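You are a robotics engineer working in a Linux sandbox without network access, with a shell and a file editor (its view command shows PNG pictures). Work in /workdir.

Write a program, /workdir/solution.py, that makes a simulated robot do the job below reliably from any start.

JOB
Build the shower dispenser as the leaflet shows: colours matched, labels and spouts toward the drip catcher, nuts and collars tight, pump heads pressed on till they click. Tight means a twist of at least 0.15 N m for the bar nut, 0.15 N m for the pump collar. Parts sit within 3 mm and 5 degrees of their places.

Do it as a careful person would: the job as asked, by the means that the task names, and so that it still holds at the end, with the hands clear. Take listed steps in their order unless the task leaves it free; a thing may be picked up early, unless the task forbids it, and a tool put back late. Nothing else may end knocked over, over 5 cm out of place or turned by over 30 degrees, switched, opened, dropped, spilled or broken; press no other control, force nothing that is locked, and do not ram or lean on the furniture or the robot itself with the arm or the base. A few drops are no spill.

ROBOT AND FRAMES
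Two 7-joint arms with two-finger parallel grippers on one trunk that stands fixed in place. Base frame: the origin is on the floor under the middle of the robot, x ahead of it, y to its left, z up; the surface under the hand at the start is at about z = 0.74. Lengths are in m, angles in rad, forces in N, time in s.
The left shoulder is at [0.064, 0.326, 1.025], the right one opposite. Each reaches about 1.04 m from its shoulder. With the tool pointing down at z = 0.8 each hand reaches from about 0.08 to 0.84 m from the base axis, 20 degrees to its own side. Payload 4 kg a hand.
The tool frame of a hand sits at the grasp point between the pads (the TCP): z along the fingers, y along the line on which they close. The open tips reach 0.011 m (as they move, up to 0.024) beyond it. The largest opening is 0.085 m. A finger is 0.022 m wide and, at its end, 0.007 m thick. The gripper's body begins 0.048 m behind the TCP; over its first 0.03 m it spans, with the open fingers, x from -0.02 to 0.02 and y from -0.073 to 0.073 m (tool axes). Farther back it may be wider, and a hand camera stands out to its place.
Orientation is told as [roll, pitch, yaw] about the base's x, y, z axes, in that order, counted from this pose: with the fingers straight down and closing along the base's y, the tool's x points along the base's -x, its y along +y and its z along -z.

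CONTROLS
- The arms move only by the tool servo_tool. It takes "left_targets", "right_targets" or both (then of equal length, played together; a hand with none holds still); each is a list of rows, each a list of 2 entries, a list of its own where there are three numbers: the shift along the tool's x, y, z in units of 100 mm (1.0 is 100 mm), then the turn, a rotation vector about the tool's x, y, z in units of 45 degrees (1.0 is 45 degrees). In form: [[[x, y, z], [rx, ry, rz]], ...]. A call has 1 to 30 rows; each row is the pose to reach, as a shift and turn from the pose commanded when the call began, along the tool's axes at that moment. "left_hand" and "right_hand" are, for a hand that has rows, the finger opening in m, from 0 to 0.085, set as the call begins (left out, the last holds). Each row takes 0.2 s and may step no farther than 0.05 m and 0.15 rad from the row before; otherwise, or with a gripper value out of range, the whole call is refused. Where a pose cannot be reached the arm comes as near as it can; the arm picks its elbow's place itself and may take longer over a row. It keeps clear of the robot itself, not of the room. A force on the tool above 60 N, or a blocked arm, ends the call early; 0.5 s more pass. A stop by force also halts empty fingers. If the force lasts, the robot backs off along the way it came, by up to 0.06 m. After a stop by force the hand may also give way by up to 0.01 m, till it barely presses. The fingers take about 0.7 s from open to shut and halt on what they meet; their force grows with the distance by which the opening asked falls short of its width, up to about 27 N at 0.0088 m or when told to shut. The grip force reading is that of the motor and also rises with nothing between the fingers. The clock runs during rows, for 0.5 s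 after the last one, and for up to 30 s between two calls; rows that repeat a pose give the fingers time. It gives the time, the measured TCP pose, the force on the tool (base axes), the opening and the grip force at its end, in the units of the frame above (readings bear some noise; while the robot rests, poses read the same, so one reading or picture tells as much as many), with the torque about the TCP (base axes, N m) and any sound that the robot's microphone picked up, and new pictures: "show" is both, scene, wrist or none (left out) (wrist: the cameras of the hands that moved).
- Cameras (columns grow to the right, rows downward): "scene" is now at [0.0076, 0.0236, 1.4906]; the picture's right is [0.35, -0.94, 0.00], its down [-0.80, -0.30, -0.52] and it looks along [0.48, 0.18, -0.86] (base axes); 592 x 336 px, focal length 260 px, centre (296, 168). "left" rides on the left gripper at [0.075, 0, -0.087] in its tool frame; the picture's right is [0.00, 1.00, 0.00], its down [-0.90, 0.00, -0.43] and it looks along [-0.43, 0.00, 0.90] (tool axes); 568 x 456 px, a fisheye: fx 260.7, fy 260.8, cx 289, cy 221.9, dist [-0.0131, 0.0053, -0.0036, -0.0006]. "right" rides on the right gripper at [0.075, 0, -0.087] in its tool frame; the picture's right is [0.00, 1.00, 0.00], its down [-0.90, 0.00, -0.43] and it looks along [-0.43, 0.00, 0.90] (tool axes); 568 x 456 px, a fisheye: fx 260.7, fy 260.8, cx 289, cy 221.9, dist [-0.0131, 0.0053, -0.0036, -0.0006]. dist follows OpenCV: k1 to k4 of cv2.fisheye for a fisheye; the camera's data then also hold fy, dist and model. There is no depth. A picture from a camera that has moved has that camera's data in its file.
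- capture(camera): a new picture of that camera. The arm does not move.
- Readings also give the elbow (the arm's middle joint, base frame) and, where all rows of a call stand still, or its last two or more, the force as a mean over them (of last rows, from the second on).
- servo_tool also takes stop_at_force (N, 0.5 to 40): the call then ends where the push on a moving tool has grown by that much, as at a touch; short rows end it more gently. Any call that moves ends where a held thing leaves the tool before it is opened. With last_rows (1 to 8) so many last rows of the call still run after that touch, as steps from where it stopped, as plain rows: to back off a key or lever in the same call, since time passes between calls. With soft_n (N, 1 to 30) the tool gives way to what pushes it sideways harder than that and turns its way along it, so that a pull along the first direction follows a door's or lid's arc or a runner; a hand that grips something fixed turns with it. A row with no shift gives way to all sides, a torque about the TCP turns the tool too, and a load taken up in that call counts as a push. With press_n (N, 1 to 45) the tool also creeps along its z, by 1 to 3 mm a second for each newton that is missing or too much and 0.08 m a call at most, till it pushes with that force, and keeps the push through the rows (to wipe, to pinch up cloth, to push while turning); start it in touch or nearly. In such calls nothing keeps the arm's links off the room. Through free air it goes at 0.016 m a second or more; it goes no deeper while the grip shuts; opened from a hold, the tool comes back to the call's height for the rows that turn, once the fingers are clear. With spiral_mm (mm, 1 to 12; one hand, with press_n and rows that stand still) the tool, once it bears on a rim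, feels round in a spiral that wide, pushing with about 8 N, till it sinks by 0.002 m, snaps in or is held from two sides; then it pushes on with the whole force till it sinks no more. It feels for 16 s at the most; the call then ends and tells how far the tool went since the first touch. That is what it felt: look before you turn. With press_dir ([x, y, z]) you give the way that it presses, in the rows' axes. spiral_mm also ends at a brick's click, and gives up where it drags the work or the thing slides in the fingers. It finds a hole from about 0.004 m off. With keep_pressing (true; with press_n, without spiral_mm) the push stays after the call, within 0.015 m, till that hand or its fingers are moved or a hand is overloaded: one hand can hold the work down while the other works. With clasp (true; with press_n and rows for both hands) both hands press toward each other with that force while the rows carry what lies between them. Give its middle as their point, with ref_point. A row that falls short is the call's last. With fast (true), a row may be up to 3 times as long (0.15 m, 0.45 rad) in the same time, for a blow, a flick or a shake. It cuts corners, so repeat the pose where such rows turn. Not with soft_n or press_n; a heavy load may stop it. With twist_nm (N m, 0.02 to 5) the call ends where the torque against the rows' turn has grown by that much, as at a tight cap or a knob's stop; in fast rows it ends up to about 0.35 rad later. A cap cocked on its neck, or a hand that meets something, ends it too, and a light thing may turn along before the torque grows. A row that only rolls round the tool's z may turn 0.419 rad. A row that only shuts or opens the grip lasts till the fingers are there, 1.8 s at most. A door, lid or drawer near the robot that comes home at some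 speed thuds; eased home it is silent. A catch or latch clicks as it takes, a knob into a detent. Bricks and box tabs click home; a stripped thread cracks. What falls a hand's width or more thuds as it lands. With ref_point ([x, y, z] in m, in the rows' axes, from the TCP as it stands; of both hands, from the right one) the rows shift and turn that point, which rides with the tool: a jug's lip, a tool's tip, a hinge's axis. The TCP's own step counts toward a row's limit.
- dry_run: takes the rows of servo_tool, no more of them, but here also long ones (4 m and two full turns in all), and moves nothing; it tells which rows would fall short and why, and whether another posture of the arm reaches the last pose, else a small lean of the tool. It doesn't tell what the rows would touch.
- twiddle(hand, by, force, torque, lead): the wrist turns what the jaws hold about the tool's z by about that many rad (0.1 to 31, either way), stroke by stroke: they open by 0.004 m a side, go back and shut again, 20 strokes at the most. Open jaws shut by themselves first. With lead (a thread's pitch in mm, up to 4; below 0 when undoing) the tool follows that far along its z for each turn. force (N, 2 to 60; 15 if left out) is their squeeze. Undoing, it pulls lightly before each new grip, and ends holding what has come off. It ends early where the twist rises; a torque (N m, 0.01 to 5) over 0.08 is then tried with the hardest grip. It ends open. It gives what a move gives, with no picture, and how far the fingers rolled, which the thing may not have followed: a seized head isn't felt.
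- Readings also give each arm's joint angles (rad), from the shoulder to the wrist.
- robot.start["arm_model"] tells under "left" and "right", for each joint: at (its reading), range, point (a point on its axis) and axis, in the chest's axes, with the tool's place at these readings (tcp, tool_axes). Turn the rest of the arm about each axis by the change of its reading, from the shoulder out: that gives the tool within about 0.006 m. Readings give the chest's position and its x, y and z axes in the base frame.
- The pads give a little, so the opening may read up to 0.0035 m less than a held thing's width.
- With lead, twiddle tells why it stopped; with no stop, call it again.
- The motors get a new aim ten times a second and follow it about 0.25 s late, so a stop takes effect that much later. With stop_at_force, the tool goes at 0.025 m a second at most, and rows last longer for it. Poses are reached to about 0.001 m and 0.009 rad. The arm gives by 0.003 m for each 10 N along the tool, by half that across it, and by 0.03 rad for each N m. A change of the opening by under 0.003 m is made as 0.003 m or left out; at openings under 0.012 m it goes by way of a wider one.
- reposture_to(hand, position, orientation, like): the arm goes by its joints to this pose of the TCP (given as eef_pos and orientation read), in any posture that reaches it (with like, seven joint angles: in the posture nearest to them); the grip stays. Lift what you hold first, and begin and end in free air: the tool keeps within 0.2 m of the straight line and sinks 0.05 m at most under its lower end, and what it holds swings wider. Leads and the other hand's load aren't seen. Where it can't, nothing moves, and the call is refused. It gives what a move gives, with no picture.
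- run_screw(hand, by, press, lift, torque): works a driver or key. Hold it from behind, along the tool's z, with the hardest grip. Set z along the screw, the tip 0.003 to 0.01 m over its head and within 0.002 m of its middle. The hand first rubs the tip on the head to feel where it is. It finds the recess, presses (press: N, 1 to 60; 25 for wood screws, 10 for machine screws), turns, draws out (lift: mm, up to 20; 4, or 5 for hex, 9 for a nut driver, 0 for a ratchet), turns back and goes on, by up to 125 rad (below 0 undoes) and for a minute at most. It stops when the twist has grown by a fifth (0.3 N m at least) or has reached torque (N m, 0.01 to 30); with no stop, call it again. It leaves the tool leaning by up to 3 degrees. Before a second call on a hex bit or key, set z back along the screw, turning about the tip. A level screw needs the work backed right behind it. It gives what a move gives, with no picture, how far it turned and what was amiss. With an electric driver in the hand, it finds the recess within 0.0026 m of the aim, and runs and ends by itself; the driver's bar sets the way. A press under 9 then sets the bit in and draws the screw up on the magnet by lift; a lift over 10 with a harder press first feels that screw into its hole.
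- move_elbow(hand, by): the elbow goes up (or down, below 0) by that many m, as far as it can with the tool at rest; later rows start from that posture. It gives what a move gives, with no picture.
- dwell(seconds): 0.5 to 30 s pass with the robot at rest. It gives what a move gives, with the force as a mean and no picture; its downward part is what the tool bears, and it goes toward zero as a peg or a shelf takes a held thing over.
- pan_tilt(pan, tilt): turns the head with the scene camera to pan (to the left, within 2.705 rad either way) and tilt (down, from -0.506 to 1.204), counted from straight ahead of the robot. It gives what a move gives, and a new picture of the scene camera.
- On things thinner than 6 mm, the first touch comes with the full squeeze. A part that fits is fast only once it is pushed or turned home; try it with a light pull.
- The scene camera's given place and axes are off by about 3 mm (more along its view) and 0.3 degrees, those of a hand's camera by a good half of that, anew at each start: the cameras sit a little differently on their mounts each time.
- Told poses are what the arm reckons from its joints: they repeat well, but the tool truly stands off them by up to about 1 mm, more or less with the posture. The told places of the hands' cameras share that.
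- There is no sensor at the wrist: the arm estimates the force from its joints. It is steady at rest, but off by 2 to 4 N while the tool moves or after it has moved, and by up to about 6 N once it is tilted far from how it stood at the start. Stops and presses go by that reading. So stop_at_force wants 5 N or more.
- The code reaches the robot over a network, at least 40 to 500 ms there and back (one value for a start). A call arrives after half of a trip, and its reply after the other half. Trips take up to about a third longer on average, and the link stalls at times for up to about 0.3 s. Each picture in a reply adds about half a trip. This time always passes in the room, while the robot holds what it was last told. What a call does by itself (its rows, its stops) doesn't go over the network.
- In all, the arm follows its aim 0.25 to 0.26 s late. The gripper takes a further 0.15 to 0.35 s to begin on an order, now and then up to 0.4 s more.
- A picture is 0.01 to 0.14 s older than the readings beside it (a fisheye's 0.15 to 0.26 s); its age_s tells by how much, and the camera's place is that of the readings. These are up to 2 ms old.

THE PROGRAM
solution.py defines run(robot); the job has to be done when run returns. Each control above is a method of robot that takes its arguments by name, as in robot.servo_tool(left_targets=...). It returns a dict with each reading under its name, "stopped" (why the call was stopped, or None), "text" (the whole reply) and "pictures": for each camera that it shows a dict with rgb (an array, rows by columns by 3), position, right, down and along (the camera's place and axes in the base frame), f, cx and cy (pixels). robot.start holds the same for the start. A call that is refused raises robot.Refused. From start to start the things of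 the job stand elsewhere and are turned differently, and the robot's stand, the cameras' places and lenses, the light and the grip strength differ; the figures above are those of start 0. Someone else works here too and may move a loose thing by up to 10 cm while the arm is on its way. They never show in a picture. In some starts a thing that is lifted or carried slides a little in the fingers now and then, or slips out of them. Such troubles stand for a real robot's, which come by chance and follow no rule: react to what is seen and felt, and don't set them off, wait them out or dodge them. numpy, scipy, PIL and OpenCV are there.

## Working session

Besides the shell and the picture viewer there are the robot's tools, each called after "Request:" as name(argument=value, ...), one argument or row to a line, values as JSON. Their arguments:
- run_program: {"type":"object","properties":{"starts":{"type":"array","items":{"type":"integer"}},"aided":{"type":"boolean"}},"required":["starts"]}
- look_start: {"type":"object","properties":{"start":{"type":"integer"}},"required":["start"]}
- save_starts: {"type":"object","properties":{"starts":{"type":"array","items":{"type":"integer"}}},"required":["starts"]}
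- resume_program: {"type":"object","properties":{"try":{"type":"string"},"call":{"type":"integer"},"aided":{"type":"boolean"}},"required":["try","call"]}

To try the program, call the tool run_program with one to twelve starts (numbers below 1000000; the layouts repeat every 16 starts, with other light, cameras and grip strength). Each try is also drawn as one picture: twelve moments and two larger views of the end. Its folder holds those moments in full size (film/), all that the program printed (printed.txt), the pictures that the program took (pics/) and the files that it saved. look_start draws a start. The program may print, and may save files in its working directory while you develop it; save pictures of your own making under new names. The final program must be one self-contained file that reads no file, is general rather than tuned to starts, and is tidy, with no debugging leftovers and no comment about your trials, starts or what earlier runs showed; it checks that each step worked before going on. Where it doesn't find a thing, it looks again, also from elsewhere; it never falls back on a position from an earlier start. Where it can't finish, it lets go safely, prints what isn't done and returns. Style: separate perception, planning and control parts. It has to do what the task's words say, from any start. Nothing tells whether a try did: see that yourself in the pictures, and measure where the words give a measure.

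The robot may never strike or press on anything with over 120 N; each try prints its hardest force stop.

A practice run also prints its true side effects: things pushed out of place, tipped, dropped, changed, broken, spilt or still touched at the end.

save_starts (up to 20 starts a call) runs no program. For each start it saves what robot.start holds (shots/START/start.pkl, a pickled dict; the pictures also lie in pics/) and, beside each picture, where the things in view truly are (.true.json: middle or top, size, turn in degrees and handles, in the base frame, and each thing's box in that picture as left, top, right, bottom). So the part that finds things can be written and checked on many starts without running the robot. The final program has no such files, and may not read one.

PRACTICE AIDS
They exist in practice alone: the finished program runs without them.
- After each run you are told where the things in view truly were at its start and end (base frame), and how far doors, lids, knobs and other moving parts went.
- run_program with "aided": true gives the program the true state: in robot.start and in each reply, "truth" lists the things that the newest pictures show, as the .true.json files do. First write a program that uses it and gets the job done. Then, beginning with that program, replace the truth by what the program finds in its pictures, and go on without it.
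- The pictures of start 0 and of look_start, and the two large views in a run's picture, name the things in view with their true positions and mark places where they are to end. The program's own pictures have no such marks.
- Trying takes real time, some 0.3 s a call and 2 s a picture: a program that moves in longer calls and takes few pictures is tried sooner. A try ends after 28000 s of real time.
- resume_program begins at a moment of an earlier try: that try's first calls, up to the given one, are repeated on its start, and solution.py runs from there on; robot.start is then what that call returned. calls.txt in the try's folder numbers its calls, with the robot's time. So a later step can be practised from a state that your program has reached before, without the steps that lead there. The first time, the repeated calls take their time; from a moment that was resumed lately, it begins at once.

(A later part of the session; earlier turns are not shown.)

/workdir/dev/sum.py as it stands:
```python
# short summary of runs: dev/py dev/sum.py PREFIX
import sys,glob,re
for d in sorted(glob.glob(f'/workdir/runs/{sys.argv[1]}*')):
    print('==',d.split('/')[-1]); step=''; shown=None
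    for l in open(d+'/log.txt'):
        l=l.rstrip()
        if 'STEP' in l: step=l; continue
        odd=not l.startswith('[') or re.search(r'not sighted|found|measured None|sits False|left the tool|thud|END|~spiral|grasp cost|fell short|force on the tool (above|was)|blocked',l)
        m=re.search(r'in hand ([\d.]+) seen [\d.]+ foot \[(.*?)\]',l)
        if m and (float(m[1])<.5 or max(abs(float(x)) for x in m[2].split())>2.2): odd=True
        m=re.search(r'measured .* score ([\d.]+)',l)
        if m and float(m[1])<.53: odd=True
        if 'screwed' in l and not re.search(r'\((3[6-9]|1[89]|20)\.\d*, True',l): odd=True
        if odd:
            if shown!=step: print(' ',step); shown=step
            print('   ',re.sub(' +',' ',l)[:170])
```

Request:
run_program(
  starts=[136,150,151,152,153,154,155,156,157,158,159,160],
  aided=true,
)

```text
start 136: the program ran to its end; ended at 1844 s after 446 calls; force stops 0; side effects: none; picture: runs/034_start136/film.png
truly, at the start (base frame, m): dispenser stand middle [0.394, 0.202, 0.804], turned -169.0 degrees; drip catcher middle [0.367, 0.47, 0.753], turned -89.0 degrees; locking bar middle [0.292, 0.469, 0.76], turned -89.0 degrees; shampoo flask middle [0.459, 0.386, 0.808], turned -89.0 degrees; marker ring middle [0.281, -0.112, 0.748], turned -91.0 degrees; pump core middle [0.5, -0.076, 0.812], turned -91.0 degrees; conditioner flask middle [0.456, 0.556, 0.808], turned -89.0 degrees; marker ring middle [0.28, -0.177, 0.748], turned -91.0 degrees; pump core middle [0.498, -0.146, 0.812], turned -91.0 degrees; shower gel flask middle [0.457, 0.471, 0.808], turned -89.0 degrees; marker ring middle [0.282, -0.047, 0.748], turned -91.0 degrees; pump core middle [0.497, -0.216, 0.812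], turned -91.0 degrees; bar nut middle [0.279, -0.24, 0.75], turned -91.0 degrees; bar nut middle [0.344, -0.241, 0.75], turned -91.0 degrees; pump collar middle [0.347, -0.048, 0.753], turned -91.0 degrees; pump head middle [0.414, -0.082, 0.755], turned -91.0 degrees
truly, at the end (base frame, m): dispenser stand middle [0.394, 0.202, 0.804], turned -169.0 degrees; drip catcher middle [0.387, 0.238, 0.761], turned -169.0 degrees; locking bar middle [0.399, 0.177, 0.853], turned -169.0 degrees; shampoo flask middle [0.469, 0.189, 0.816], turned -168.0 degrees; marker ring middle [0.469, 0.19, 0.861], turned -39.0 degrees; pump core middle [0.47, 0.189, 0.844], turned -64.0 degrees; conditioner flask middle [0.399, 0.175, 0.816], turned -169.0 degrees; marker ring middle [0.398, 0.176, 0.861], turned -50.0 degrees; pump core middle [0.399, 0.175, 0.844], turned -63.0 degrees; shower gel flask middle [0.328, 0.163, 0.816], turned -169.0 degrees; marker ring middle [0.328, 0.164, 0.861], turned -50.0 degrees; pump core middle [0.328, 0.162, 0.844], turned -19.0 degrees; bar nut middle [0.518, 0.199, 0.863], turned -8.0 degrees; bar nut middle [0.279, 0.153, 0.863], turned -9.0 degrees; pump collar middle [0.469, 0.189, 0.876], turned -84.0 degrees; pump head middle [0.466, 0.208, 0.909], turned -169.0 degrees

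start 150: the program ran to its end; ended at 2033 s after 572 calls; force stops 0; side effects: none; picture: runs/034_start150/film.png
truly, at the start (base frame, m): dispenser stand middle [0.484, 0.226, 0.804], turned 11.0 degrees; drip catcher middle [0.468, 0.542, 0.753], turned -86.0 degrees; locking bar middle [0.393, 0.537, 0.76], turned -86.0 degrees; shampoo flask middle [0.563, 0.464, 0.808], turned -86.0 degrees; marker ring middle [0.376, -0.073, 0.748], turned -87.0 degrees; pump core middle [0.591, -0.02, 0.812], turned -87.0 degrees; conditioner flask middle [0.551, 0.633, 0.808], turned -86.0 degrees; marker ring middle [0.38, -0.138, 0.748], turned -87.0 degrees; pump core middle [0.595, -0.09, 0.812], turned -87.0 degrees; shower gel flask middle [0.557, 0.549, 0.808], turned -86.0 degrees; marker ring middle [0.372, -0.008, 0.748], turned -87.0 degrees; pump core middle [0.599, -0.16, 0.812], turned -87.0 degrees; bar nut middle [0.383, -0.2, 0.75], turned -87.0 degrees; bar nut middle [0.448, -0.197, 0.75], turned -87.0 degrees; pump collar middle [0.437, -0.004, 0.753], turned -87.0 degrees; pump head middle [0.506, -0.033, 0.755], turned -87.0 degrees
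truly, at the end (base frame, m): dispenser stand middle [0.485, 0.226, 0.804], turned 10.0 degrees; drip catcher middle [0.492, 0.19, 0.761], turned -169.0 degrees; locking bar middle [0.481, 0.252, 0.853], turned -170.0 degrees; shampoo flask middle [0.409, 0.239, 0.816], turned 11.0 degrees; marker ring middle [0.409, 0.239, 0.861], turned -48.0 degrees; pump core middle [0.409, 0.239, 0.844], turned -82.0 degrees; conditioner flask middle [0.48, 0.252, 0.816], turned 10.0 degrees; marker ring middle [0.481, 0.251, 0.861], turned -1.0 degrees; pump core middle [0.48, 0.252, 0.844], turned -49.0 degrees; shower gel flask middle [0.55, 0.264, 0.816], turned 10.0 degrees; marker ring middle [0.551, 0.264, 0.861], turned -20.0 degrees; pump core middle [0.551, 0.265, 0.844], turned -50.0 degrees; bar nut middle [0.6, 0.274, 0.863], turned -35.0 degrees; bar nut middle [0.36, 0.23, 0.863], turned -92.0 degrees; pump collar middle [0.409, 0.239, 0.876], turned -65.0 degrees; pump head middle [0.484, 0.233, 0.909], turned 10.0 degrees

start 151: the program ran to its end; ended at 1722 s after 434 calls; force stops 0; side effects: none; picture: runs/034_start151/film.png
truly, at the start (base frame, m): dispenser stand middle [0.436, 0.308, 0.804], turned -92.0 degrees; drip catcher middle [0.425, 0.651, 0.753], turned -89.0 degrees; locking bar middle [0.35, 0.649, 0.76], turned -89.0 degrees; shampoo flask middle [0.516, 0.568, 0.808], turned -89.0 degrees; marker ring middle [0.327, 0.03, 0.748], turned -90.0 degrees; pump core middle [0.545, 0.07, 0.812], turned -90.0 degrees; conditioner flask middle [0.513, 0.738, 0.808], turned -89.0 degrees; marker ring middle [0.327, -0.035, 0.748], turned -90.0 degrees; pump core middle [0.545, 0.0, 0.812], turned -90.0 degrees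; shower gel flask middle [0.515, 0.653, 0.808], turned -89.0 degrees; marker ring middle [0.327, 0.095, 0.748], turned -90.0 degrees; pump core middle [0.545, -0.07, 0.812], turned -90.0 degrees; bar nut middle [0.327, -0.098, 0.75], turned -90.0 degrees; bar nut middle [0.392, -0.098, 0.75], turned -90.0 degrees; pump collar middle [0.392, 0.095, 0.753], turned -90.0 degrees; pump head middle [0.46, 0.062, 0.755], turned -90.0 degrees
truly, at the end (base frame, m): dispenser stand middle [0.436, 0.308, 0.804], turned -92.0 degrees; drip catcher middle [0.4, 0.309, 0.761], turned 88.0 degrees; locking bar middle [0.463, 0.307, 0.853], turned 88.0 degrees; shampoo flask middle [0.466, 0.378, 0.816], turned -92.0 degrees; marker ring middle [0.466, 0.378, 0.861], turned 15.0 degrees; pump core middle [0.467, 0.379, 0.844], turned -47.0 degrees; conditioner flask middle [0.463, 0.307, 0.816], turned -91.0 degrees; marker ring middle [0.463, 0.307, 0.861], turned -77.0 degrees; pump core middle [0.463, 0.307, 0.844], turned -63.0 degrees; shower gel flask middle [0.46, 0.235, 0.816], turned -91.0 degrees; marker ring middle [0.46, 0.235, 0.861], turned -93.0 degrees; pump core middle [0.46, 0.235, 0.844], turned -62.0 degrees; bar nut middle [0.458, 0.185, 0.863], turned -80.0 degrees; bar nut middle [0.468, 0.429, 0.863], turned 8.0 degrees; pump collar middle [0.466, 0.378, 0.876], turned -68.0 degrees; pump head middle [0.447, 0.38, 0.909], turned -92.0 degrees

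start 152: the program ran to its end; ended at 1632 s after 449 calls; force stops 0; side effects: none; picture: runs/034_start152/film.png
truly, at the start (base frame, m): dispenser stand middle [0.394, 0.202, 0.804], turned -169.0 degrees; drip catcher middle [0.368, 0.47, 0.753], turned -89.0 degrees; locking bar middle [0.293, 0.469, 0.76], turned -89.0 degrees; shampoo flask middle [0.459, 0.386, 0.808], turned -89.0 degrees; marker ring middle [0.281, -0.112, 0.748], turned -91.0 degrees; pump core middle [0.5, -0.076, 0.812], turned -91.0 degrees; conditioner flask middle [0.456, 0.556, 0.808], turned -89.0 degrees; marker ring middle [0.28, -0.177, 0.748], turned -91.0 degrees; pump core middle [0.498, -0.146, 0.812], turned -91.0 degrees; shower gel flask middle [0.458, 0.471, 0.808], turned -89.0 degrees; marker ring middle [0.282, -0.047, 0.748], turned -91.0 degrees; pump core middle [0.497, -0.216, 0.812], turned -91.0 degrees; bar nut middle [0.279, -0.24, 0.75], turned -91.0 degrees; bar nut middle [0.344, -0.241, 0.75], turned -91.0 degrees; pump collar middle [0.347, -0.048, 0.753], turned -91.0 degrees; pump head middle [0.414, -0.082, 0.755], turned -91.0 degrees
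truly, at the end (base frame, m): dispenser stand middle [0.393, 0.202, 0.804], turned -170.0 degrees; drip catcher middle [0.387, 0.237, 0.761], turned -170.0 degrees; locking bar middle [0.398, 0.175, 0.853], turned -170.0 degrees; shampoo flask middle [0.468, 0.189, 0.816], turned -169.0 degrees; marker ring middle [0.468, 0.189, 0.861], turned -25.0 degrees; pump core middle [0.469, 0.189, 0.844], turned -64.0 degrees; conditioner flask middle [0.399, 0.176, 0.816], turned -169.0 degrees; marker ring middle [0.398, 0.176, 0.861], turned -95.0 degrees; pump core middle [0.398, 0.175, 0.844], turned -64.0 degrees; shower gel flask middle [0.328, 0.163, 0.816], turned -169.0 degrees; marker ring middle [0.327, 0.163, 0.861], turned -63.0 degrees; pump core middle [0.328, 0.162, 0.844], turned -21.0 degrees; bar nut middle [0.518, 0.197, 0.863], turned -61.0 degrees; bar nut middle [0.278, 0.153, 0.863], turned -63.0 degrees; pump collar middle [0.468, 0.189, 0.876], turned -50.0 degrees; pump head middle [0.466, 0.208, 0.909], turned -170.0 degrees

start 153: the program ran to its end; ended at 1788 s after 429 calls; force stops 0; side effects: none; picture: runs/034_start153/film.png
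truly, at the start (base frame, m): dispenser stand middle [0.448, 0.266, 0.804], turned -128.0 degrees; drip catcher middle [0.415, 0.57, 0.753], turned -90.0 degrees; locking bar middle [0.34, 0.57, 0.76], turned -90.0 degrees; shampoo flask middle [0.505, 0.485, 0.808], turned -90.0 degrees; marker ring middle [0.327, -0.02, 0.748], turned -90.0 degrees; pump core middle [0.545, 0.02, 0.812], turned -90.0 degrees; conditioner flask middle [0.505, 0.655, 0.808], turned -90.0 degrees; marker ring middle [0.327, -0.085, 0.748], turned -90.0 degrees; pump core middle [0.545, -0.05, 0.812], turned -90.0 degrees; shower gel flask middle [0.505, 0.57, 0.808], turned -90.0 degrees; marker ring middle [0.327, 0.045, 0.748], turned -90.0 degrees; pump core middle [0.545, -0.12, 0.812], turned -90.0 degrees; bar nut middle [0.327, -0.148, 0.75], turned -90.0 degrees; bar nut middle [0.392, -0.148, 0.75], turned -90.0 degrees; pump collar middle [0.392, 0.045, 0.753], turned -90.0 degrees; pump head middle [0.46, 0.012, 0.755], turned -90.0 degrees
truly, at the end (base frame, m): dispenser stand middle [0.448, 0.266, 0.804], turned -128.0 degrees; drip catcher middle [0.419, 0.288, 0.761], turned -128.0 degrees; locking bar middle [0.47, 0.25, 0.853], turned -128.0 degrees; shampoo flask middle [0.513, 0.306, 0.816], turned -127.0 degrees; marker ring middle [0.513, 0.307, 0.861], turned -9.0 degrees; pump core middle [0.514, 0.306, 0.844], turned -67.0 degrees; conditioner flask middle [0.469, 0.249, 0.816], turned -127.0 degrees; marker ring middle [0.469, 0.25, 0.861], turned 2.0 degrees; pump core middle [0.469, 0.249, 0.844], turned -52.0 degrees; shower gel flask middle [0.424, 0.193, 0.816], turned -127.0 degrees; marker ring middle [0.425, 0.193, 0.861], turned -25.0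 degrees; pump core middle [0.425, 0.192, 0.844], turned -67.0 degrees; bar nut middle [0.544, 0.345, 0.863], turned 5.0 degrees; bar nut middle [0.394, 0.153, 0.863], turned 2.0 degrees; pump collar middle [0.513, 0.306, 0.876], turned -75.0 degrees; pump head middle [0.498, 0.318, 0.909], turned -128.0 degrees

start 154: the program ran to its end; ended at 1685 s after 437 calls; force stops 0; side effects: none; picture: runs/034_start154/film.png
truly, at the start (base frame, m): dispenser stand middle [0.451, 0.217, 0.804], turned -20.0 degrees; drip catcher middle [0.415, 0.52, 0.753], turned -90.0 degrees; locking bar middle [0.34, 0.52, 0.76], turned -90.0 degrees; shampoo flask middle [0.505, 0.435, 0.808], turned -90.0 degrees; marker ring middle [0.327, -0.07, 0.748], turned -90.0 degrees; pump core middle [0.545, -0.03, 0.812], turned -90.0 degrees; conditioner flask middle [0.505, 0.605, 0.808], turned -90.0 degrees; marker ring middle [0.327, -0.135, 0.748], turned -90.0 degrees; pump core middle [0.545, -0.1, 0.812], turned -90.0 degrees; shower gel flask middle [0.505, 0.52, 0.808], turned -90.0 degrees; marker ring middle [0.327, -0.005, 0.748], turned -90.0 degrees; pump core middle [0.545, -0.17, 0.812], turned -90.0 degrees; bar nut middle [0.327, -0.198, 0.75], turned -90.0 degrees; bar nut middle [0.392, -0.198, 0.75], turned -90.0 degrees; pump collar middle [0.392, -0.005, 0.753], turned -90.0 degrees; pump head middle [0.46, -0.038, 0.755], turned -90.0 degrees
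truly, at the end (base frame, m): dispenser stand middle [0.45, 0.219, 0.804], turned -21.0 degrees; drip catcher middle [0.438, 0.185, 0.761], turned 159.0 degrees; locking bar middle [0.461, 0.244, 0.853], turned 159.0 degrees; shampoo flask middle [0.393, 0.27, 0.816], turned -21.0 degrees; marker ring middle [0.393, 0.269, 0.861], turned -49.0 degrees; pump core middle [0.394, 0.27, 0.844], turned -67.0 degrees; conditioner flask middle [0.461, 0.244, 0.816], turned -21.0 degrees; marker ring middle [0.461, 0.244, 0.861], turned -81.0 degrees; pump core middle [0.46, 0.244, 0.844], turned -52.0 degrees; shower gel flask middle [0.527, 0.219, 0.816], turned -20.0 degrees; marker ring middle [0.528, 0.219, 0.861], turned -51.0 degrees; pump core middle [0.528, 0.219, 0.844], turned -65.0 degrees; bar nut middle [0.346, 0.287, 0.863], turned -92.0 degrees; bar nut middle [0.574, 0.201, 0.863], turned -100.0 degrees; pump collar middle [0.393, 0.27, 0.876], turned -41.0 degrees; pump head middle [0.386, 0.251, 0.909], turned -21.0 degrees

start 155: the program ran to its end; ended at 1700 s after 412 calls; force stops 0; side effects: none; picture: runs/034_start155/film.png
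truly, at the start (base frame, m): dispenser stand middle [0.547, 0.277, 0.804], turned 12.0 degrees; drip catcher middle [0.517, 0.584, 0.753], turned -83.0 degrees; locking bar middle [0.442, 0.557, 0.76], turned -87.0 degrees; shampoo flask middle [0.611, 0.48, 0.808], turned -87.0 degrees; marker ring middle [0.427, -0.02, 0.748], turned -90.0 degrees; pump core middle [0.645, 0.02, 0.812], turned -90.0 degrees; conditioner flask middle [0.603, 0.65, 0.808], turned -87.0 degrees; marker ring middle [0.427, -0.085, 0.748], turned -90.0 degrees; pump core middle [0.645, -0.05, 0.812], turned -90.0 degrees; shower gel flask middle [0.607, 0.565, 0.808], turned -87.0 degrees; marker ring middle [0.427, 0.045, 0.748], turned -90.0 degrees; pump core middle [0.645, -0.12, 0.812], turned -90.0 degrees; bar nut middle [0.427, -0.148, 0.75], turned -90.0 degrees; bar nut middle [0.492, -0.148, 0.75], turned -90.0 degrees; pump collar middle [0.492, 0.045, 0.753], turned -90.0 degrees; pump head middle [0.56, 0.012, 0.755], turned -90.0 degrees
truly, at the end (base frame, m): dispenser stand middle [0.547, 0.277, 0.804], turned 12.0 degrees; drip catcher middle [0.556, 0.242, 0.761], turned -167.0 degrees; locking bar middle [0.542, 0.303, 0.853], turned -168.0 degrees; shampoo flask middle [0.472, 0.288, 0.816], turned 13.0 degrees; marker ring middle [0.472, 0.288, 0.861], turned -33.0 degrees; pump core middle [0.472, 0.287, 0.844], turned -63.0 degrees; conditioner flask middle [0.541, 0.303, 0.816], turned 12.0 degrees; marker ring middle [0.541, 0.303, 0.861], turned -49.0 degrees; pump core middle [0.541, 0.303, 0.844], turned -63.0 degrees; shower gel flask middle [0.612, 0.319, 0.816], turned 12.0 degrees; marker ring middle [0.611, 0.319, 0.861], turned -48.0 degrees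; pump core middle [0.612, 0.319, 0.844], turned -48.0 degrees; bar nut middle [0.422, 0.277, 0.863], turned -34.0 degrees; bar nut middle [0.661, 0.329, 0.863], turned -21.0 degrees; pump collar middle [0.472, 0.288, 0.876], turned -63.0 degrees; pump head middle [0.476, 0.268, 0.909], turned 13.0 degrees

start 156: the program ran to its end; ended at 1852 s after 445 calls; force stops 0; side effects: none; picture: runs/034_start156/film.png
truly, at the start (base frame, m): dispenser stand middle [0.5, 0.219, 0.804], turned 83.0 degrees; drip catcher middle [0.419, 0.548, 0.753], turned -90.0 degrees; locking bar middle [0.344, 0.547, 0.76], turned -90.0 degrees; shampoo flask middle [0.509, 0.463, 0.808], turned -90.0 degrees; marker ring middle [0.335, -0.054, 0.748], turned -93.0 degrees; pump core middle [0.555, -0.025, 0.812], turned -93.0 degrees; conditioner flask middle [0.509, 0.633, 0.808], turned -90.0 degrees; marker ring middle [0.332, -0.119, 0.748], turned -93.0 degrees; pump core middle [0.551, -0.095, 0.812], turned -93.0 degrees; shower gel flask middle [0.509, 0.548, 0.808], turned -90.0 degrees; marker ring middle [0.338, 0.011, 0.748], turned -93.0 degrees; pump core middle [0.548, -0.164, 0.812], turned -93.0 degrees; bar nut middle [0.329, -0.182, 0.75], turned -93.0 degrees; bar nut middle [0.394, -0.185, 0.75], turned -93.0 degrees; pump collar middle [0.403, 0.008, 0.753], turned -93.0 degrees; pump head middle [0.469, -0.029, 0.755], turned -93.0 degrees
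truly, at the end (base frame, m): dispenser stand middle [0.5, 0.219, 0.804], turned 83.0 degrees; drip catcher middle [0.535, 0.214, 0.761], turned 83.0 degrees; locking bar middle [0.474, 0.222, 0.853], turned 83.0 degrees; shampoo flask middle [0.465, 0.151, 0.816], turned 84.0 degrees; marker ring middle [0.465, 0.151, 0.861], turned -118.0 degrees; pump core middle [0.464, 0.15, 0.844], turned -80.0 degrees; conditioner flask middle [0.474, 0.221, 0.816], turned 84.0 degrees; marker ring middle [0.473, 0.222, 0.861], turned -85.0 degrees; pump core middle [0.474, 0.222, 0.844], turned -67.0 degrees; shower gel flask middle [0.482, 0.294, 0.816], turned 83.0 degrees; marker ring middle [0.482, 0.294, 0.861], turned 35.0 degrees; pump core middle [0.482, 0.294, 0.844], turned -51.0 degrees; bar nut middle [0.488, 0.343, 0.863], turned 30.0 degrees; bar nut middle [0.459, 0.101, 0.863], turned -59.0 degrees; pump collar middle [0.465, 0.151, 0.876], turned -51.0 degrees; pump head middle [0.501, 0.291, 0.909], turned 83.0 degrees

start 157: the program ran to its end; ended at 1896 s after 469 calls; force stops 0; side effects: none; picture: runs/034_start157/film.png
truly, at the start (base frame, m): dispenser stand middle [0.453, 0.206, 0.804], turned 87.0 degrees; drip catcher middle [0.415, 0.52, 0.753], turned -90.0 degrees; locking bar middle [0.34, 0.52, 0.76], turned -90.0 degrees; shampoo flask middle [0.505, 0.435, 0.808], turned -90.0 degrees; marker ring middle [0.327, -0.07, 0.748], turned -90.0 degrees; pump core middle [0.545, -0.03, 0.812], turned -90.0 degrees; conditioner flask middle [0.505, 0.605, 0.808], turned -90.0 degrees; marker ring middle [0.327, -0.135, 0.748], turned -90.0 degrees; pump core middle [0.545, -0.1, 0.812], turned -90.0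 degrees; shower gel flask middle [0.505, 0.52, 0.808], turned -90.0 degrees; marker ring middle [0.327, -0.005, 0.748], turned -90.0 degrees; pump core middle [0.545, -0.17, 0.812], turned -90.0 degrees; bar nut middle [0.327, -0.198, 0.75], turned -90.0 degrees; bar nut middle [0.392, -0.198, 0.75], turned -90.0 degrees; pump collar middle [0.392, -0.005, 0.753], turned -90.0 degrees; pump head middle [0.46, -0.038, 0.755], turned -90.0 degrees
truly, at the end (base frame, m): dispenser stand middle [0.452, 0.206, 0.804], turned 88.0 degrees; drip catcher middle [0.488, 0.204, 0.761], turned 87.0 degrees; locking bar middle [0.426, 0.206, 0.853], turned 87.0 degrees; shampoo flask middle [0.422, 0.135, 0.816], turned 88.0 degrees; marker ring middle [0.422, 0.135, 0.861], turned -89.0 degrees; pump core middle [0.423, 0.135, 0.844], turned -90.0 degrees; conditioner flask middle [0.425, 0.207, 0.816], turned 89.0 degrees; marker ring middle [0.425, 0.207, 0.861], turned -94.0 degrees; pump core middle [0.425, 0.207, 0.844], turned -61.0 degrees; shower gel flask middle [0.428, 0.279, 0.816], turned 89.0 degrees; marker ring middle [0.428, 0.279, 0.861], turned 5.0 degrees; pump core middle [0.427, 0.279, 0.844], turned -46.0 degrees; bar nut middle [0.42, 0.085, 0.863], turned -91.0 degrees; bar nut middle [0.43, 0.329, 0.863], turned 47.0 degrees; pump collar middle [0.422, 0.135, 0.876], turned -88.0 degrees; pump head middle [0.447, 0.278, 0.909], turned 88.0 degrees

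start 158: the program ran to its end; ended at 1706 s after 429 calls; force stops 0; side effects: none; picture: runs/034_start158/film.png
truly, at the start (base frame, m): dispenser stand middle [0.349, 0.26, 0.804], turned -47.0 degrees; drip catcher middle [0.372, 0.569, 0.753], turned -87.0 degrees; locking bar middle [0.297, 0.566, 0.76], turned -87.0 degrees; shampoo flask middle [0.466, 0.488, 0.808], turned -87.0 degrees; marker ring middle [0.282, -0.013, 0.748], turned -92.0 degrees; pump core middle [0.502, 0.02, 0.812], turned -92.0 degrees; conditioner flask middle [0.458, 0.658, 0.808], turned -87.0 degrees; marker ring middle [0.28, -0.078, 0.748], turned -92.0 degrees; pump core middle [0.499, -0.05, 0.812], turned -92.0 degrees; shower gel flask middle [0.462, 0.573, 0.808], turned -87.0 degrees; marker ring middle [0.285, 0.052, 0.748], turned -92.0 degrees; pump core middle [0.497, -0.12, 0.812], turned -92.0 degrees; bar nut middle [0.278, -0.14, 0.75], turned -92.0 degrees; bar nut middle [0.343, -0.143, 0.75], turned -92.0 degrees; pump collar middle [0.35, 0.05, 0.753], turned -92.0 degrees; pump head middle [0.416, 0.015, 0.755], turned -92.0 degrees
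truly, at the end (base frame, m): dispenser stand middle [0.348, 0.259, 0.804], turned -47.0 degrees; drip catcher middle [0.322, 0.234, 0.761], turned 133.0 degrees; locking bar middle [0.368, 0.277, 0.853], turned 133.0 degrees; shampoo flask middle [0.32, 0.33, 0.816], turned -46.0 degrees; marker ring middle [0.32, 0.33, 0.861], turned -78.0 degrees; pump core middle [0.319, 0.331, 0.844], turned -61.0 degrees; conditioner flask middle [0.368, 0.277, 0.816], turned -47.0 degrees; marker ring middle [0.368, 0.277, 0.861], turned -65.0 degrees; pump core middle [0.417, 0.224, 0.844], turned -61.0 degrees; shower gel flask middle [0.417, 0.225, 0.816], turned -46.0 degrees; marker ring middle [0.417, 0.225, 0.861], turned -49.0 degrees; pump core middle [0.369, 0.278, 0.844], turned -62.0 degrees; bar nut middle [0.286, 0.368, 0.863], turned -52.0 degrees; bar nut middle [0.451, 0.188, 0.863], turned -67.0 degrees; pump collar middle [0.32, 0.33, 0.876], turned -59.0 degrees; pump head middle [0.305, 0.318, 0.909], turned -48.0 degrees

start 159: the program ran to its end; ended at 1702 s after 419 calls; force stops 0; side effects: none; picture: runs/034_start159/film.png
truly, at the start (base frame, m): dispenser stand middle [0.516, 0.221, 0.804], turned -165.0 degrees; drip catcher middle [0.516, 0.54, 0.753], turned -87.0 degrees; locking bar middle [0.441, 0.537, 0.76], turned -87.0 degrees; shampoo flask middle [0.61, 0.46, 0.808], turned -87.0 degrees; marker ring middle [0.431, -0.058, 0.748], turned -94.0 degrees; pump core middle [0.651, -0.033, 0.812], turned -94.0 degrees; conditioner flask middle [0.601, 0.63, 0.808], turned -87.0 degrees; marker ring middle [0.426, -0.123, 0.748], turned -94.0 degrees; pump core middle [0.646, -0.103, 0.812], turned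 -94.0 degrees; shower gel flask middle [0.605, 0.545, 0.808], turned -87.0 degrees; marker ring middle [0.436, 0.007, 0.748], turned -94.0 degrees; pump core middle [0.641, -0.173, 0.812], turned -94.0 degrees; bar nut middle [0.422, -0.185, 0.75], turned -94.0 degrees; bar nut middle [0.487, -0.19, 0.75], turned -94.0 degrees; pump collar middle [0.5, 0.002, 0.753], turned -94.0 degrees; pump head middle [0.566, -0.035, 0.755], turned -94.0 degrees
truly, at the end (base frame, m): dispenser stand middle [0.517, 0.22, 0.804], turned -166.0 degrees; drip catcher middle [0.508, 0.255, 0.761], turned -166.0 degrees; locking bar middle [0.524, 0.194, 0.853], turned -166.0 degrees; shampoo flask middle [0.593, 0.212, 0.816], turned -165.0 degrees; marker ring middle [0.593, 0.213, 0.861], turned -36.0 degrees; pump core middle [0.524, 0.194, 0.844], turned -75.0 degrees; conditioner flask middle [0.524, 0.195, 0.816], turned -165.0 degrees; marker ring middle [0.523, 0.195, 0.861], turned -77.0 degrees; pump core middle [0.593, 0.212, 0.844], turned -75.0 degrees; shower gel flask middle [0.454, 0.176, 0.816], turned -165.0 degrees; marker ring middle [0.454, 0.177, 0.861], turned -47.0 degrees; pump core middle [0.453, 0.176, 0.844], turned -76.0 degrees; bar nut middle [0.641, 0.225, 0.863], turned -55.0 degrees; bar nut middle [0.405, 0.164, 0.863], turned -38.0 degrees; pump collar middle [0.593, 0.212, 0.876], turned -36.0 degrees; pump head middle [0.589, 0.232, 0.909], turned -165.0 degrees

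start 160: the program ran to its end; ended at 1648 s after 440 calls; force stops 0; side effects: none; picture: runs/034_start160/film.png
truly, at the start (base frame, m): dispenser stand middle [0.419, 0.263, 0.804], turned 69.0 degrees; drip catcher middle [0.416, 0.569, 0.753], turned -90.0 degrees; locking bar middle [0.341, 0.569, 0.76], turned -90.0 degrees; shampoo flask middle [0.506, 0.484, 0.808], turned -90.0 degrees; marker ring middle [0.327, -0.02, 0.748], turned -90.0 degrees; pump core middle [0.545, 0.02, 0.812], turned -90.0 degrees; conditioner flask middle [0.506, 0.654, 0.808], turned -90.0 degrees; marker ring middle [0.327, -0.085, 0.748], turned -90.0 degrees; pump core middle [0.545, -0.05, 0.812], turned -90.0 degrees; shower gel flask middle [0.506, 0.569, 0.808], turned -90.0 degrees; marker ring middle [0.327, 0.045, 0.748], turned -90.0 degrees; pump core middle [0.545, -0.12, 0.812], turned -90.0 degrees; bar nut middle [0.327, -0.148, 0.75], turned -90.0 degrees; bar nut middle [0.392, -0.148, 0.75], turned -90.0 degrees; pump collar middle [0.392, 0.045, 0.753], turned -90.0 degrees; pump head middle [0.46, 0.012, 0.755], turned -90.0 degrees
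truly, at the end (base frame, m): dispenser stand middle [0.419, 0.263, 0.804], turned 69.0 degrees; drip catcher middle [0.453, 0.249, 0.761], turned -111.0 degrees; locking bar middle [0.394, 0.273, 0.853], turned -111.0 degrees; shampoo flask middle [0.368, 0.205, 0.816], turned 70.0 degrees; marker ring middle [0.368, 0.205, 0.861], turned -21.0 degrees; pump core middle [0.368, 0.205, 0.844], turned -80.0 degrees; conditioner flask middle [0.394, 0.273, 0.816], turned 70.0 degrees; marker ring middle [0.394, 0.273, 0.861], turned -69.0 degrees; pump core middle [0.393, 0.272, 0.844], turned -49.0 degrees; shower gel flask middle [0.419, 0.34, 0.816], turned 70.0 degrees; marker ring middle [0.419, 0.34, 0.861], turned -5.0 degrees; bar nut middle [0.35, 0.158, 0.863], turned -101.0 degrees; bar nut middle [0.437, 0.386, 0.863], turned 19.0 degrees; pump collar middle [0.368, 0.205, 0.876], turned -78.0 degrees; pump head middle [0.438, 0.333, 0.909], turned 70.0 degrees; pump collar middle [0.394, 0.273, 0.876], turned -3.0 degrees
```

```bash
cd /workdir; ls; ls runs | tail -30; dev/py dev/sum.py 034 | head -150
```

```text
dev
exp
old
pics
runs
shots
solution.py
src
start0
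tab.py
032_start134
032_start135
032_start136
032_start137
032_start138
032_start139
033_start136
033_start139
033_start140
033_start141
033_start142
033_start143
033_start144
033_start145
033_start146
033_start147
033_start148
033_start149
034_start136
034_start150
034_start151
034_start152
034_start153
034_start154
034_start155
034_start156
034_start157
034_start158
034_start159
034_start160
== 034_start136
  [101 323s] STEP bar 0 cpu 55
    [109 346s] ~ servo_tool None stopped in row 4 (left hand): the held thing left the tool; the commanded pose is now the measured one -0.7
    Trying again: the bar slipped out of the fingers.
  [241 1062s] STEP pump core -0.072 cpu 165
    [242 1068s] not sighted pump core 0.14 0.77
    [243 1072s] not sighted pump core 0.42 0.68
    [243 1072s] not sighted pump core 0.24 0.86
  [257 1108s] STEP pump core 0.0 cpu 172
    [258 1114s] not sighted pump core 0.08 0.78
    [259 1117s] not sighted pump core 0.32 0.87
  [273 1154s] STEP pump core 0.072 cpu 177
    [274 1158s] not sighted pump core 0.14 0.79
    [277 1163s] not sighted pump core 0.33 0.87
  [292 1202s] STEP collar -0.072 cpu 181
    [312 1257s] measured [ 0.8 -0. -0.2] [0. 0. 0.] score 0.49 seen 1.00
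  [321 1363s] STEP collar 0.0 cpu 191
    [340 1416s] measured [ 1. 0.2 -0.4] [ 0. 0. -0.] score 0.49 seen 1.00
  [348 1522s] STEP collar 0.072 cpu 199
    [369 1575s] measured [0.1 0.1 0.8] [0. 0. 0.] score 0.47 seen 1.00
  [423 1790s] STEP pump head 0.072 cpu 212
    [446 1844s] END cpu 215
== 034_start150
  [24 77s] STEP drip catcher 0 cpu 40
    [41 153s] ~spiral [0.0, 0.0009, -0.0038]
  [87 262s] STEP blue flask 0.072 cpu 50
    [98 294s] ~ servo_tool thud stopped in row 11 (left hand): the held thing left the tool; the commanded pose is now the measured one -0.4
    Trying again: the flask slipped out of the fingers.
  [150 449s] STEP nut -0.122 cpu 119
    [159 473s] ~ servo_tool thud stopped in row 11 (left hand): the held thing left the tool; the commanded pose is now the measured one -1.6
    Trying again: the nut slipped out of the fingers.
  [248 1021s] STEP green ring 0.0 cpu 157
    [253 1036s] not sighted ring 0.06 0.84
    Trying again: the ring isn't where it was.
  [253 1036s] STEP green ring 0.0 cpu 158
    [255 1040s] not sighted ring 0.04 0.93
    [258 1046s] not sighted ring 0.05 0.79
    [258 1046s] found ring green [ 0.4269 -0.2091 0.7446] 0 0 0.91
  [449 1724s] STEP pump head 0.0 cpu 207
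    Trying again: the fingers were held up beside the pump head.
  [459 1751s] STEP pump head 0.0 cpu 209
    [480 1814s] grasp cost 3.0 blind False span 0.025 slack 0.012 tcp in thing [ 0. 0. 34.5]
  [496 1840s] STEP pump head 0.072 cpu 225
    [516 1897s] ~spiral [0.0001, -0.0016, 0.0001]
    Trying again: the pump head doesn't go onto its seat.
  [517 1898s] STEP pump head 0.072 cpu 229
    [527 1927s] ~spiral [-0.0009, 0.0002, 0.0]
    Trying again: the pump head doesn't go onto its seat.
  [528 1928s] STEP pump head 0.072 cpu 230
    [572 2033s] END cpu 247
== 034_start151
  [25 88s] STEP drip catcher 0 cpu 42
    [44 171s] sits False [1.1 0.2 2.6] [-2.8 -0.1 0.1]
    Trying again: the drip catcher doesn't sit right.
  [44 171s] STEP drip catcher 0 cpu 45
    [48 186s] grasp cost 2.5 blind False span 0.034 slack 0.006 tcp in thing [ 0. -0. 32.2]
  [232 978s] STEP pump core -0.072 cpu 87
    [240 1000s] in hand 0.47 seen 0.57 foot [ 0.2 -0.9 0.1] [ 0. -0. -0.]
  [411 1670s] STEP pump head 0.072 cpu 137
    [434 1722s] END cpu 140
== 034_start152
  [24 74s] STEP drip catcher 0 cpu 40
    [43 148s] sits False [-0.2 -0.4 3. ] [-1.3 0.2 0.2]
    Trying again: the drip catcher doesn't sit right.
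  [101 278s] STEP blue flask 0.072 cpu 53
    [114 312s] in hand 0.57 seen 0.75 foot [-1.1 -0.6 8.2] [ 0.3 0.3 -0.1]
  [119 322s] STEP bar 0 cpu 57
    [135 358s] sits False [-0.6 -1. 11.7] [ 0.2 -4.4 -0.5]
    Trying again: the bar doesn't sit right.
  [252 936s] STEP pump core -0.072 cpu 88
    [254 944s] not sighted pump core 0.45 0.68
  [403 1540s] STEP pump head 0.0 cpu 132
    [419 1575s] in hand 0.71 seen 0.62 foot [2.5 2.1 0.4] [-2.1 2.9 3.3]
  [425 1585s] STEP pump head 0.072 cpu 135
    [449 1632s] END cpu 138
== 034_start153
  [139 601s] STEP nut 0.122 cpu 67
    [154 656s] ~spiral [-0.0007, -0.0003, -0.0048]
  [183 896s] STEP green ring 0.0 cpu 76
    [188 914s] not sighted ring 0.10 0.84
    Trying again: the ring isn't where it was.
  [188 914s] STEP green ring 0.0 cpu 78
    [190 919s] not sighted ring 0.07 0.91
    [193 926s] not sighted ring 0.05 0.79
    [193 926s] found ring green [ 0.338 -0.1586 0.7453] 0 0 0.90
  [405 1735s] STEP pump head 0.072 cpu 136
    [429 1788s] END cpu 139
== 034_start154
  [43 161s] STEP orange flask -0.072 cpu 43
    [59 204s] in hand 0.79 seen 0.69 foot [-0.3 -0.8 5.2] [ 0.1 -0.7 -0. ]
  [120 357s] STEP nut -0.122 cpu 57
    [134 398s] ~spiral [-0.0015, -0.0013, -0.0003]
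  [145 588s] STEP nut 0.122 cpu 64
    [149 603s] not sighted nut 0.14 0.83
    Trying again: the nut isn't where it was.
  [149 603s] STEP nut 0.122 cpu 65
    [151 607s] not sighted nut 0.07 1.00
    [154 613s] not sighted nut 0.07 0.78
    [154 613s] found nut [ 0.3504 -0.1741 0.7455] 0 0 0.95
  [246 995s] STEP pump core 0.0 cpu 89
    [248 1004s] not sighted pump core 0.42 0.73
    [256 1019s] in hand 0.78 seen 0.44 foot [ 0.7 -0.2 -3.8] [-0.2 -1.2 -0. ]
  [366 1535s] STEP pump head -0.072 cpu 122
    [380 1568s] in hand 0.63 seen 0.60 foot [ 4.2 -0.5 0.7] [2.6 9.6 8.3]
  [412 1634s] STEP pump head 0.072 cpu 130
    [437 1685s] END cpu 133
== 034_start155
  [24 81s] STEP drip catcher 0 cpu 40
    [41 165s] ~spiral [-0.0025, 0.0004, -0.004]
  [389 1648s] STEP pump head 0.072 cpu 123
    [412 1700s] END cpu 126
== 034_start156
  [24 89s] STEP drip catcher 0 cpu 40
    [41 172s] ~spiral [-0.0027, 0.0005, -0.0058]
  [118 401s] STEP nut -0.122 cpu 57
    [122 419s] not sighted nut 0.12 0.83
    Trying again: the nut isn't where it was.
  [122 419s] STEP nut -0.122 cpu 61
    [124 426s] not sighted nut 0.11 1.00
    [127 434s] not sighted nut 0.09 0.79
    [127 434s] found nut [ 0.4189 -0.2029 0.7446] 0 0 0.92
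  [420 1789s] STEP pump head 0.072 cpu 131
    [445 1852s] END cpu 134
== 034_start157
  [24 86s] STEP drip catcher 0 cpu 41
    [42 180s] ~spiral [-0.0004, 0.0016, -0.0045]
  [84 296s] STEP blue flask 0.072 cpu 51
    [94 327s] ~ servo_tool thud stopped in row 14 (left hand): the held thing left the tool; the commanded pose is now the measured one 0.3
    Trying again: the flask slipped out of the fingers.
  [212 1006s] STEP green ring 0.0 cpu 134
    [223 1036s] in hand 0.74 seen 0.94 foot [ 0.1 0.6 -3.8] [-0. -2.7 -0. ]
  [283 1186s] STEP pump core 0.072 cpu 155
    [298 1219s] in hand 0.44 seen 0.40 foot [ 0.2 -0.5 0.1] [0.2 0. 0.1]
  [444 1834s] STEP pump head 0.072 cpu 189
    [469 1896s] END cpu 192
== 034_start158
  [407 1662s] STEP pump head 0.072 cpu 134
    [429 1706s] END cpu 137
== 034_start159
  [64 214s] STEP green flask 0.0 cpu 47
    [81 267s] ~spiral [-0.0016, 0.0023, -0.0121]
  [270 1080s] STEP collar -0.072 cpu 98
    [293 1236s] measured [-0.5 0.7 -0.3] [0. 0. 0.] score 0.51 seen 1.00
  [394 1648s] STEP pump head 0.072 cpu 128
    [419 1702s] END cpu 131
== 034_start160
  [217 894s] STEP pump core -0.072 cpu 84
    [219 903s] not sighted pump core 0.43 0.69
  [234 936s] STEP pump core 0.0 cpu 90
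    [239 946s] not sighted pump core 0.44 0.68
```

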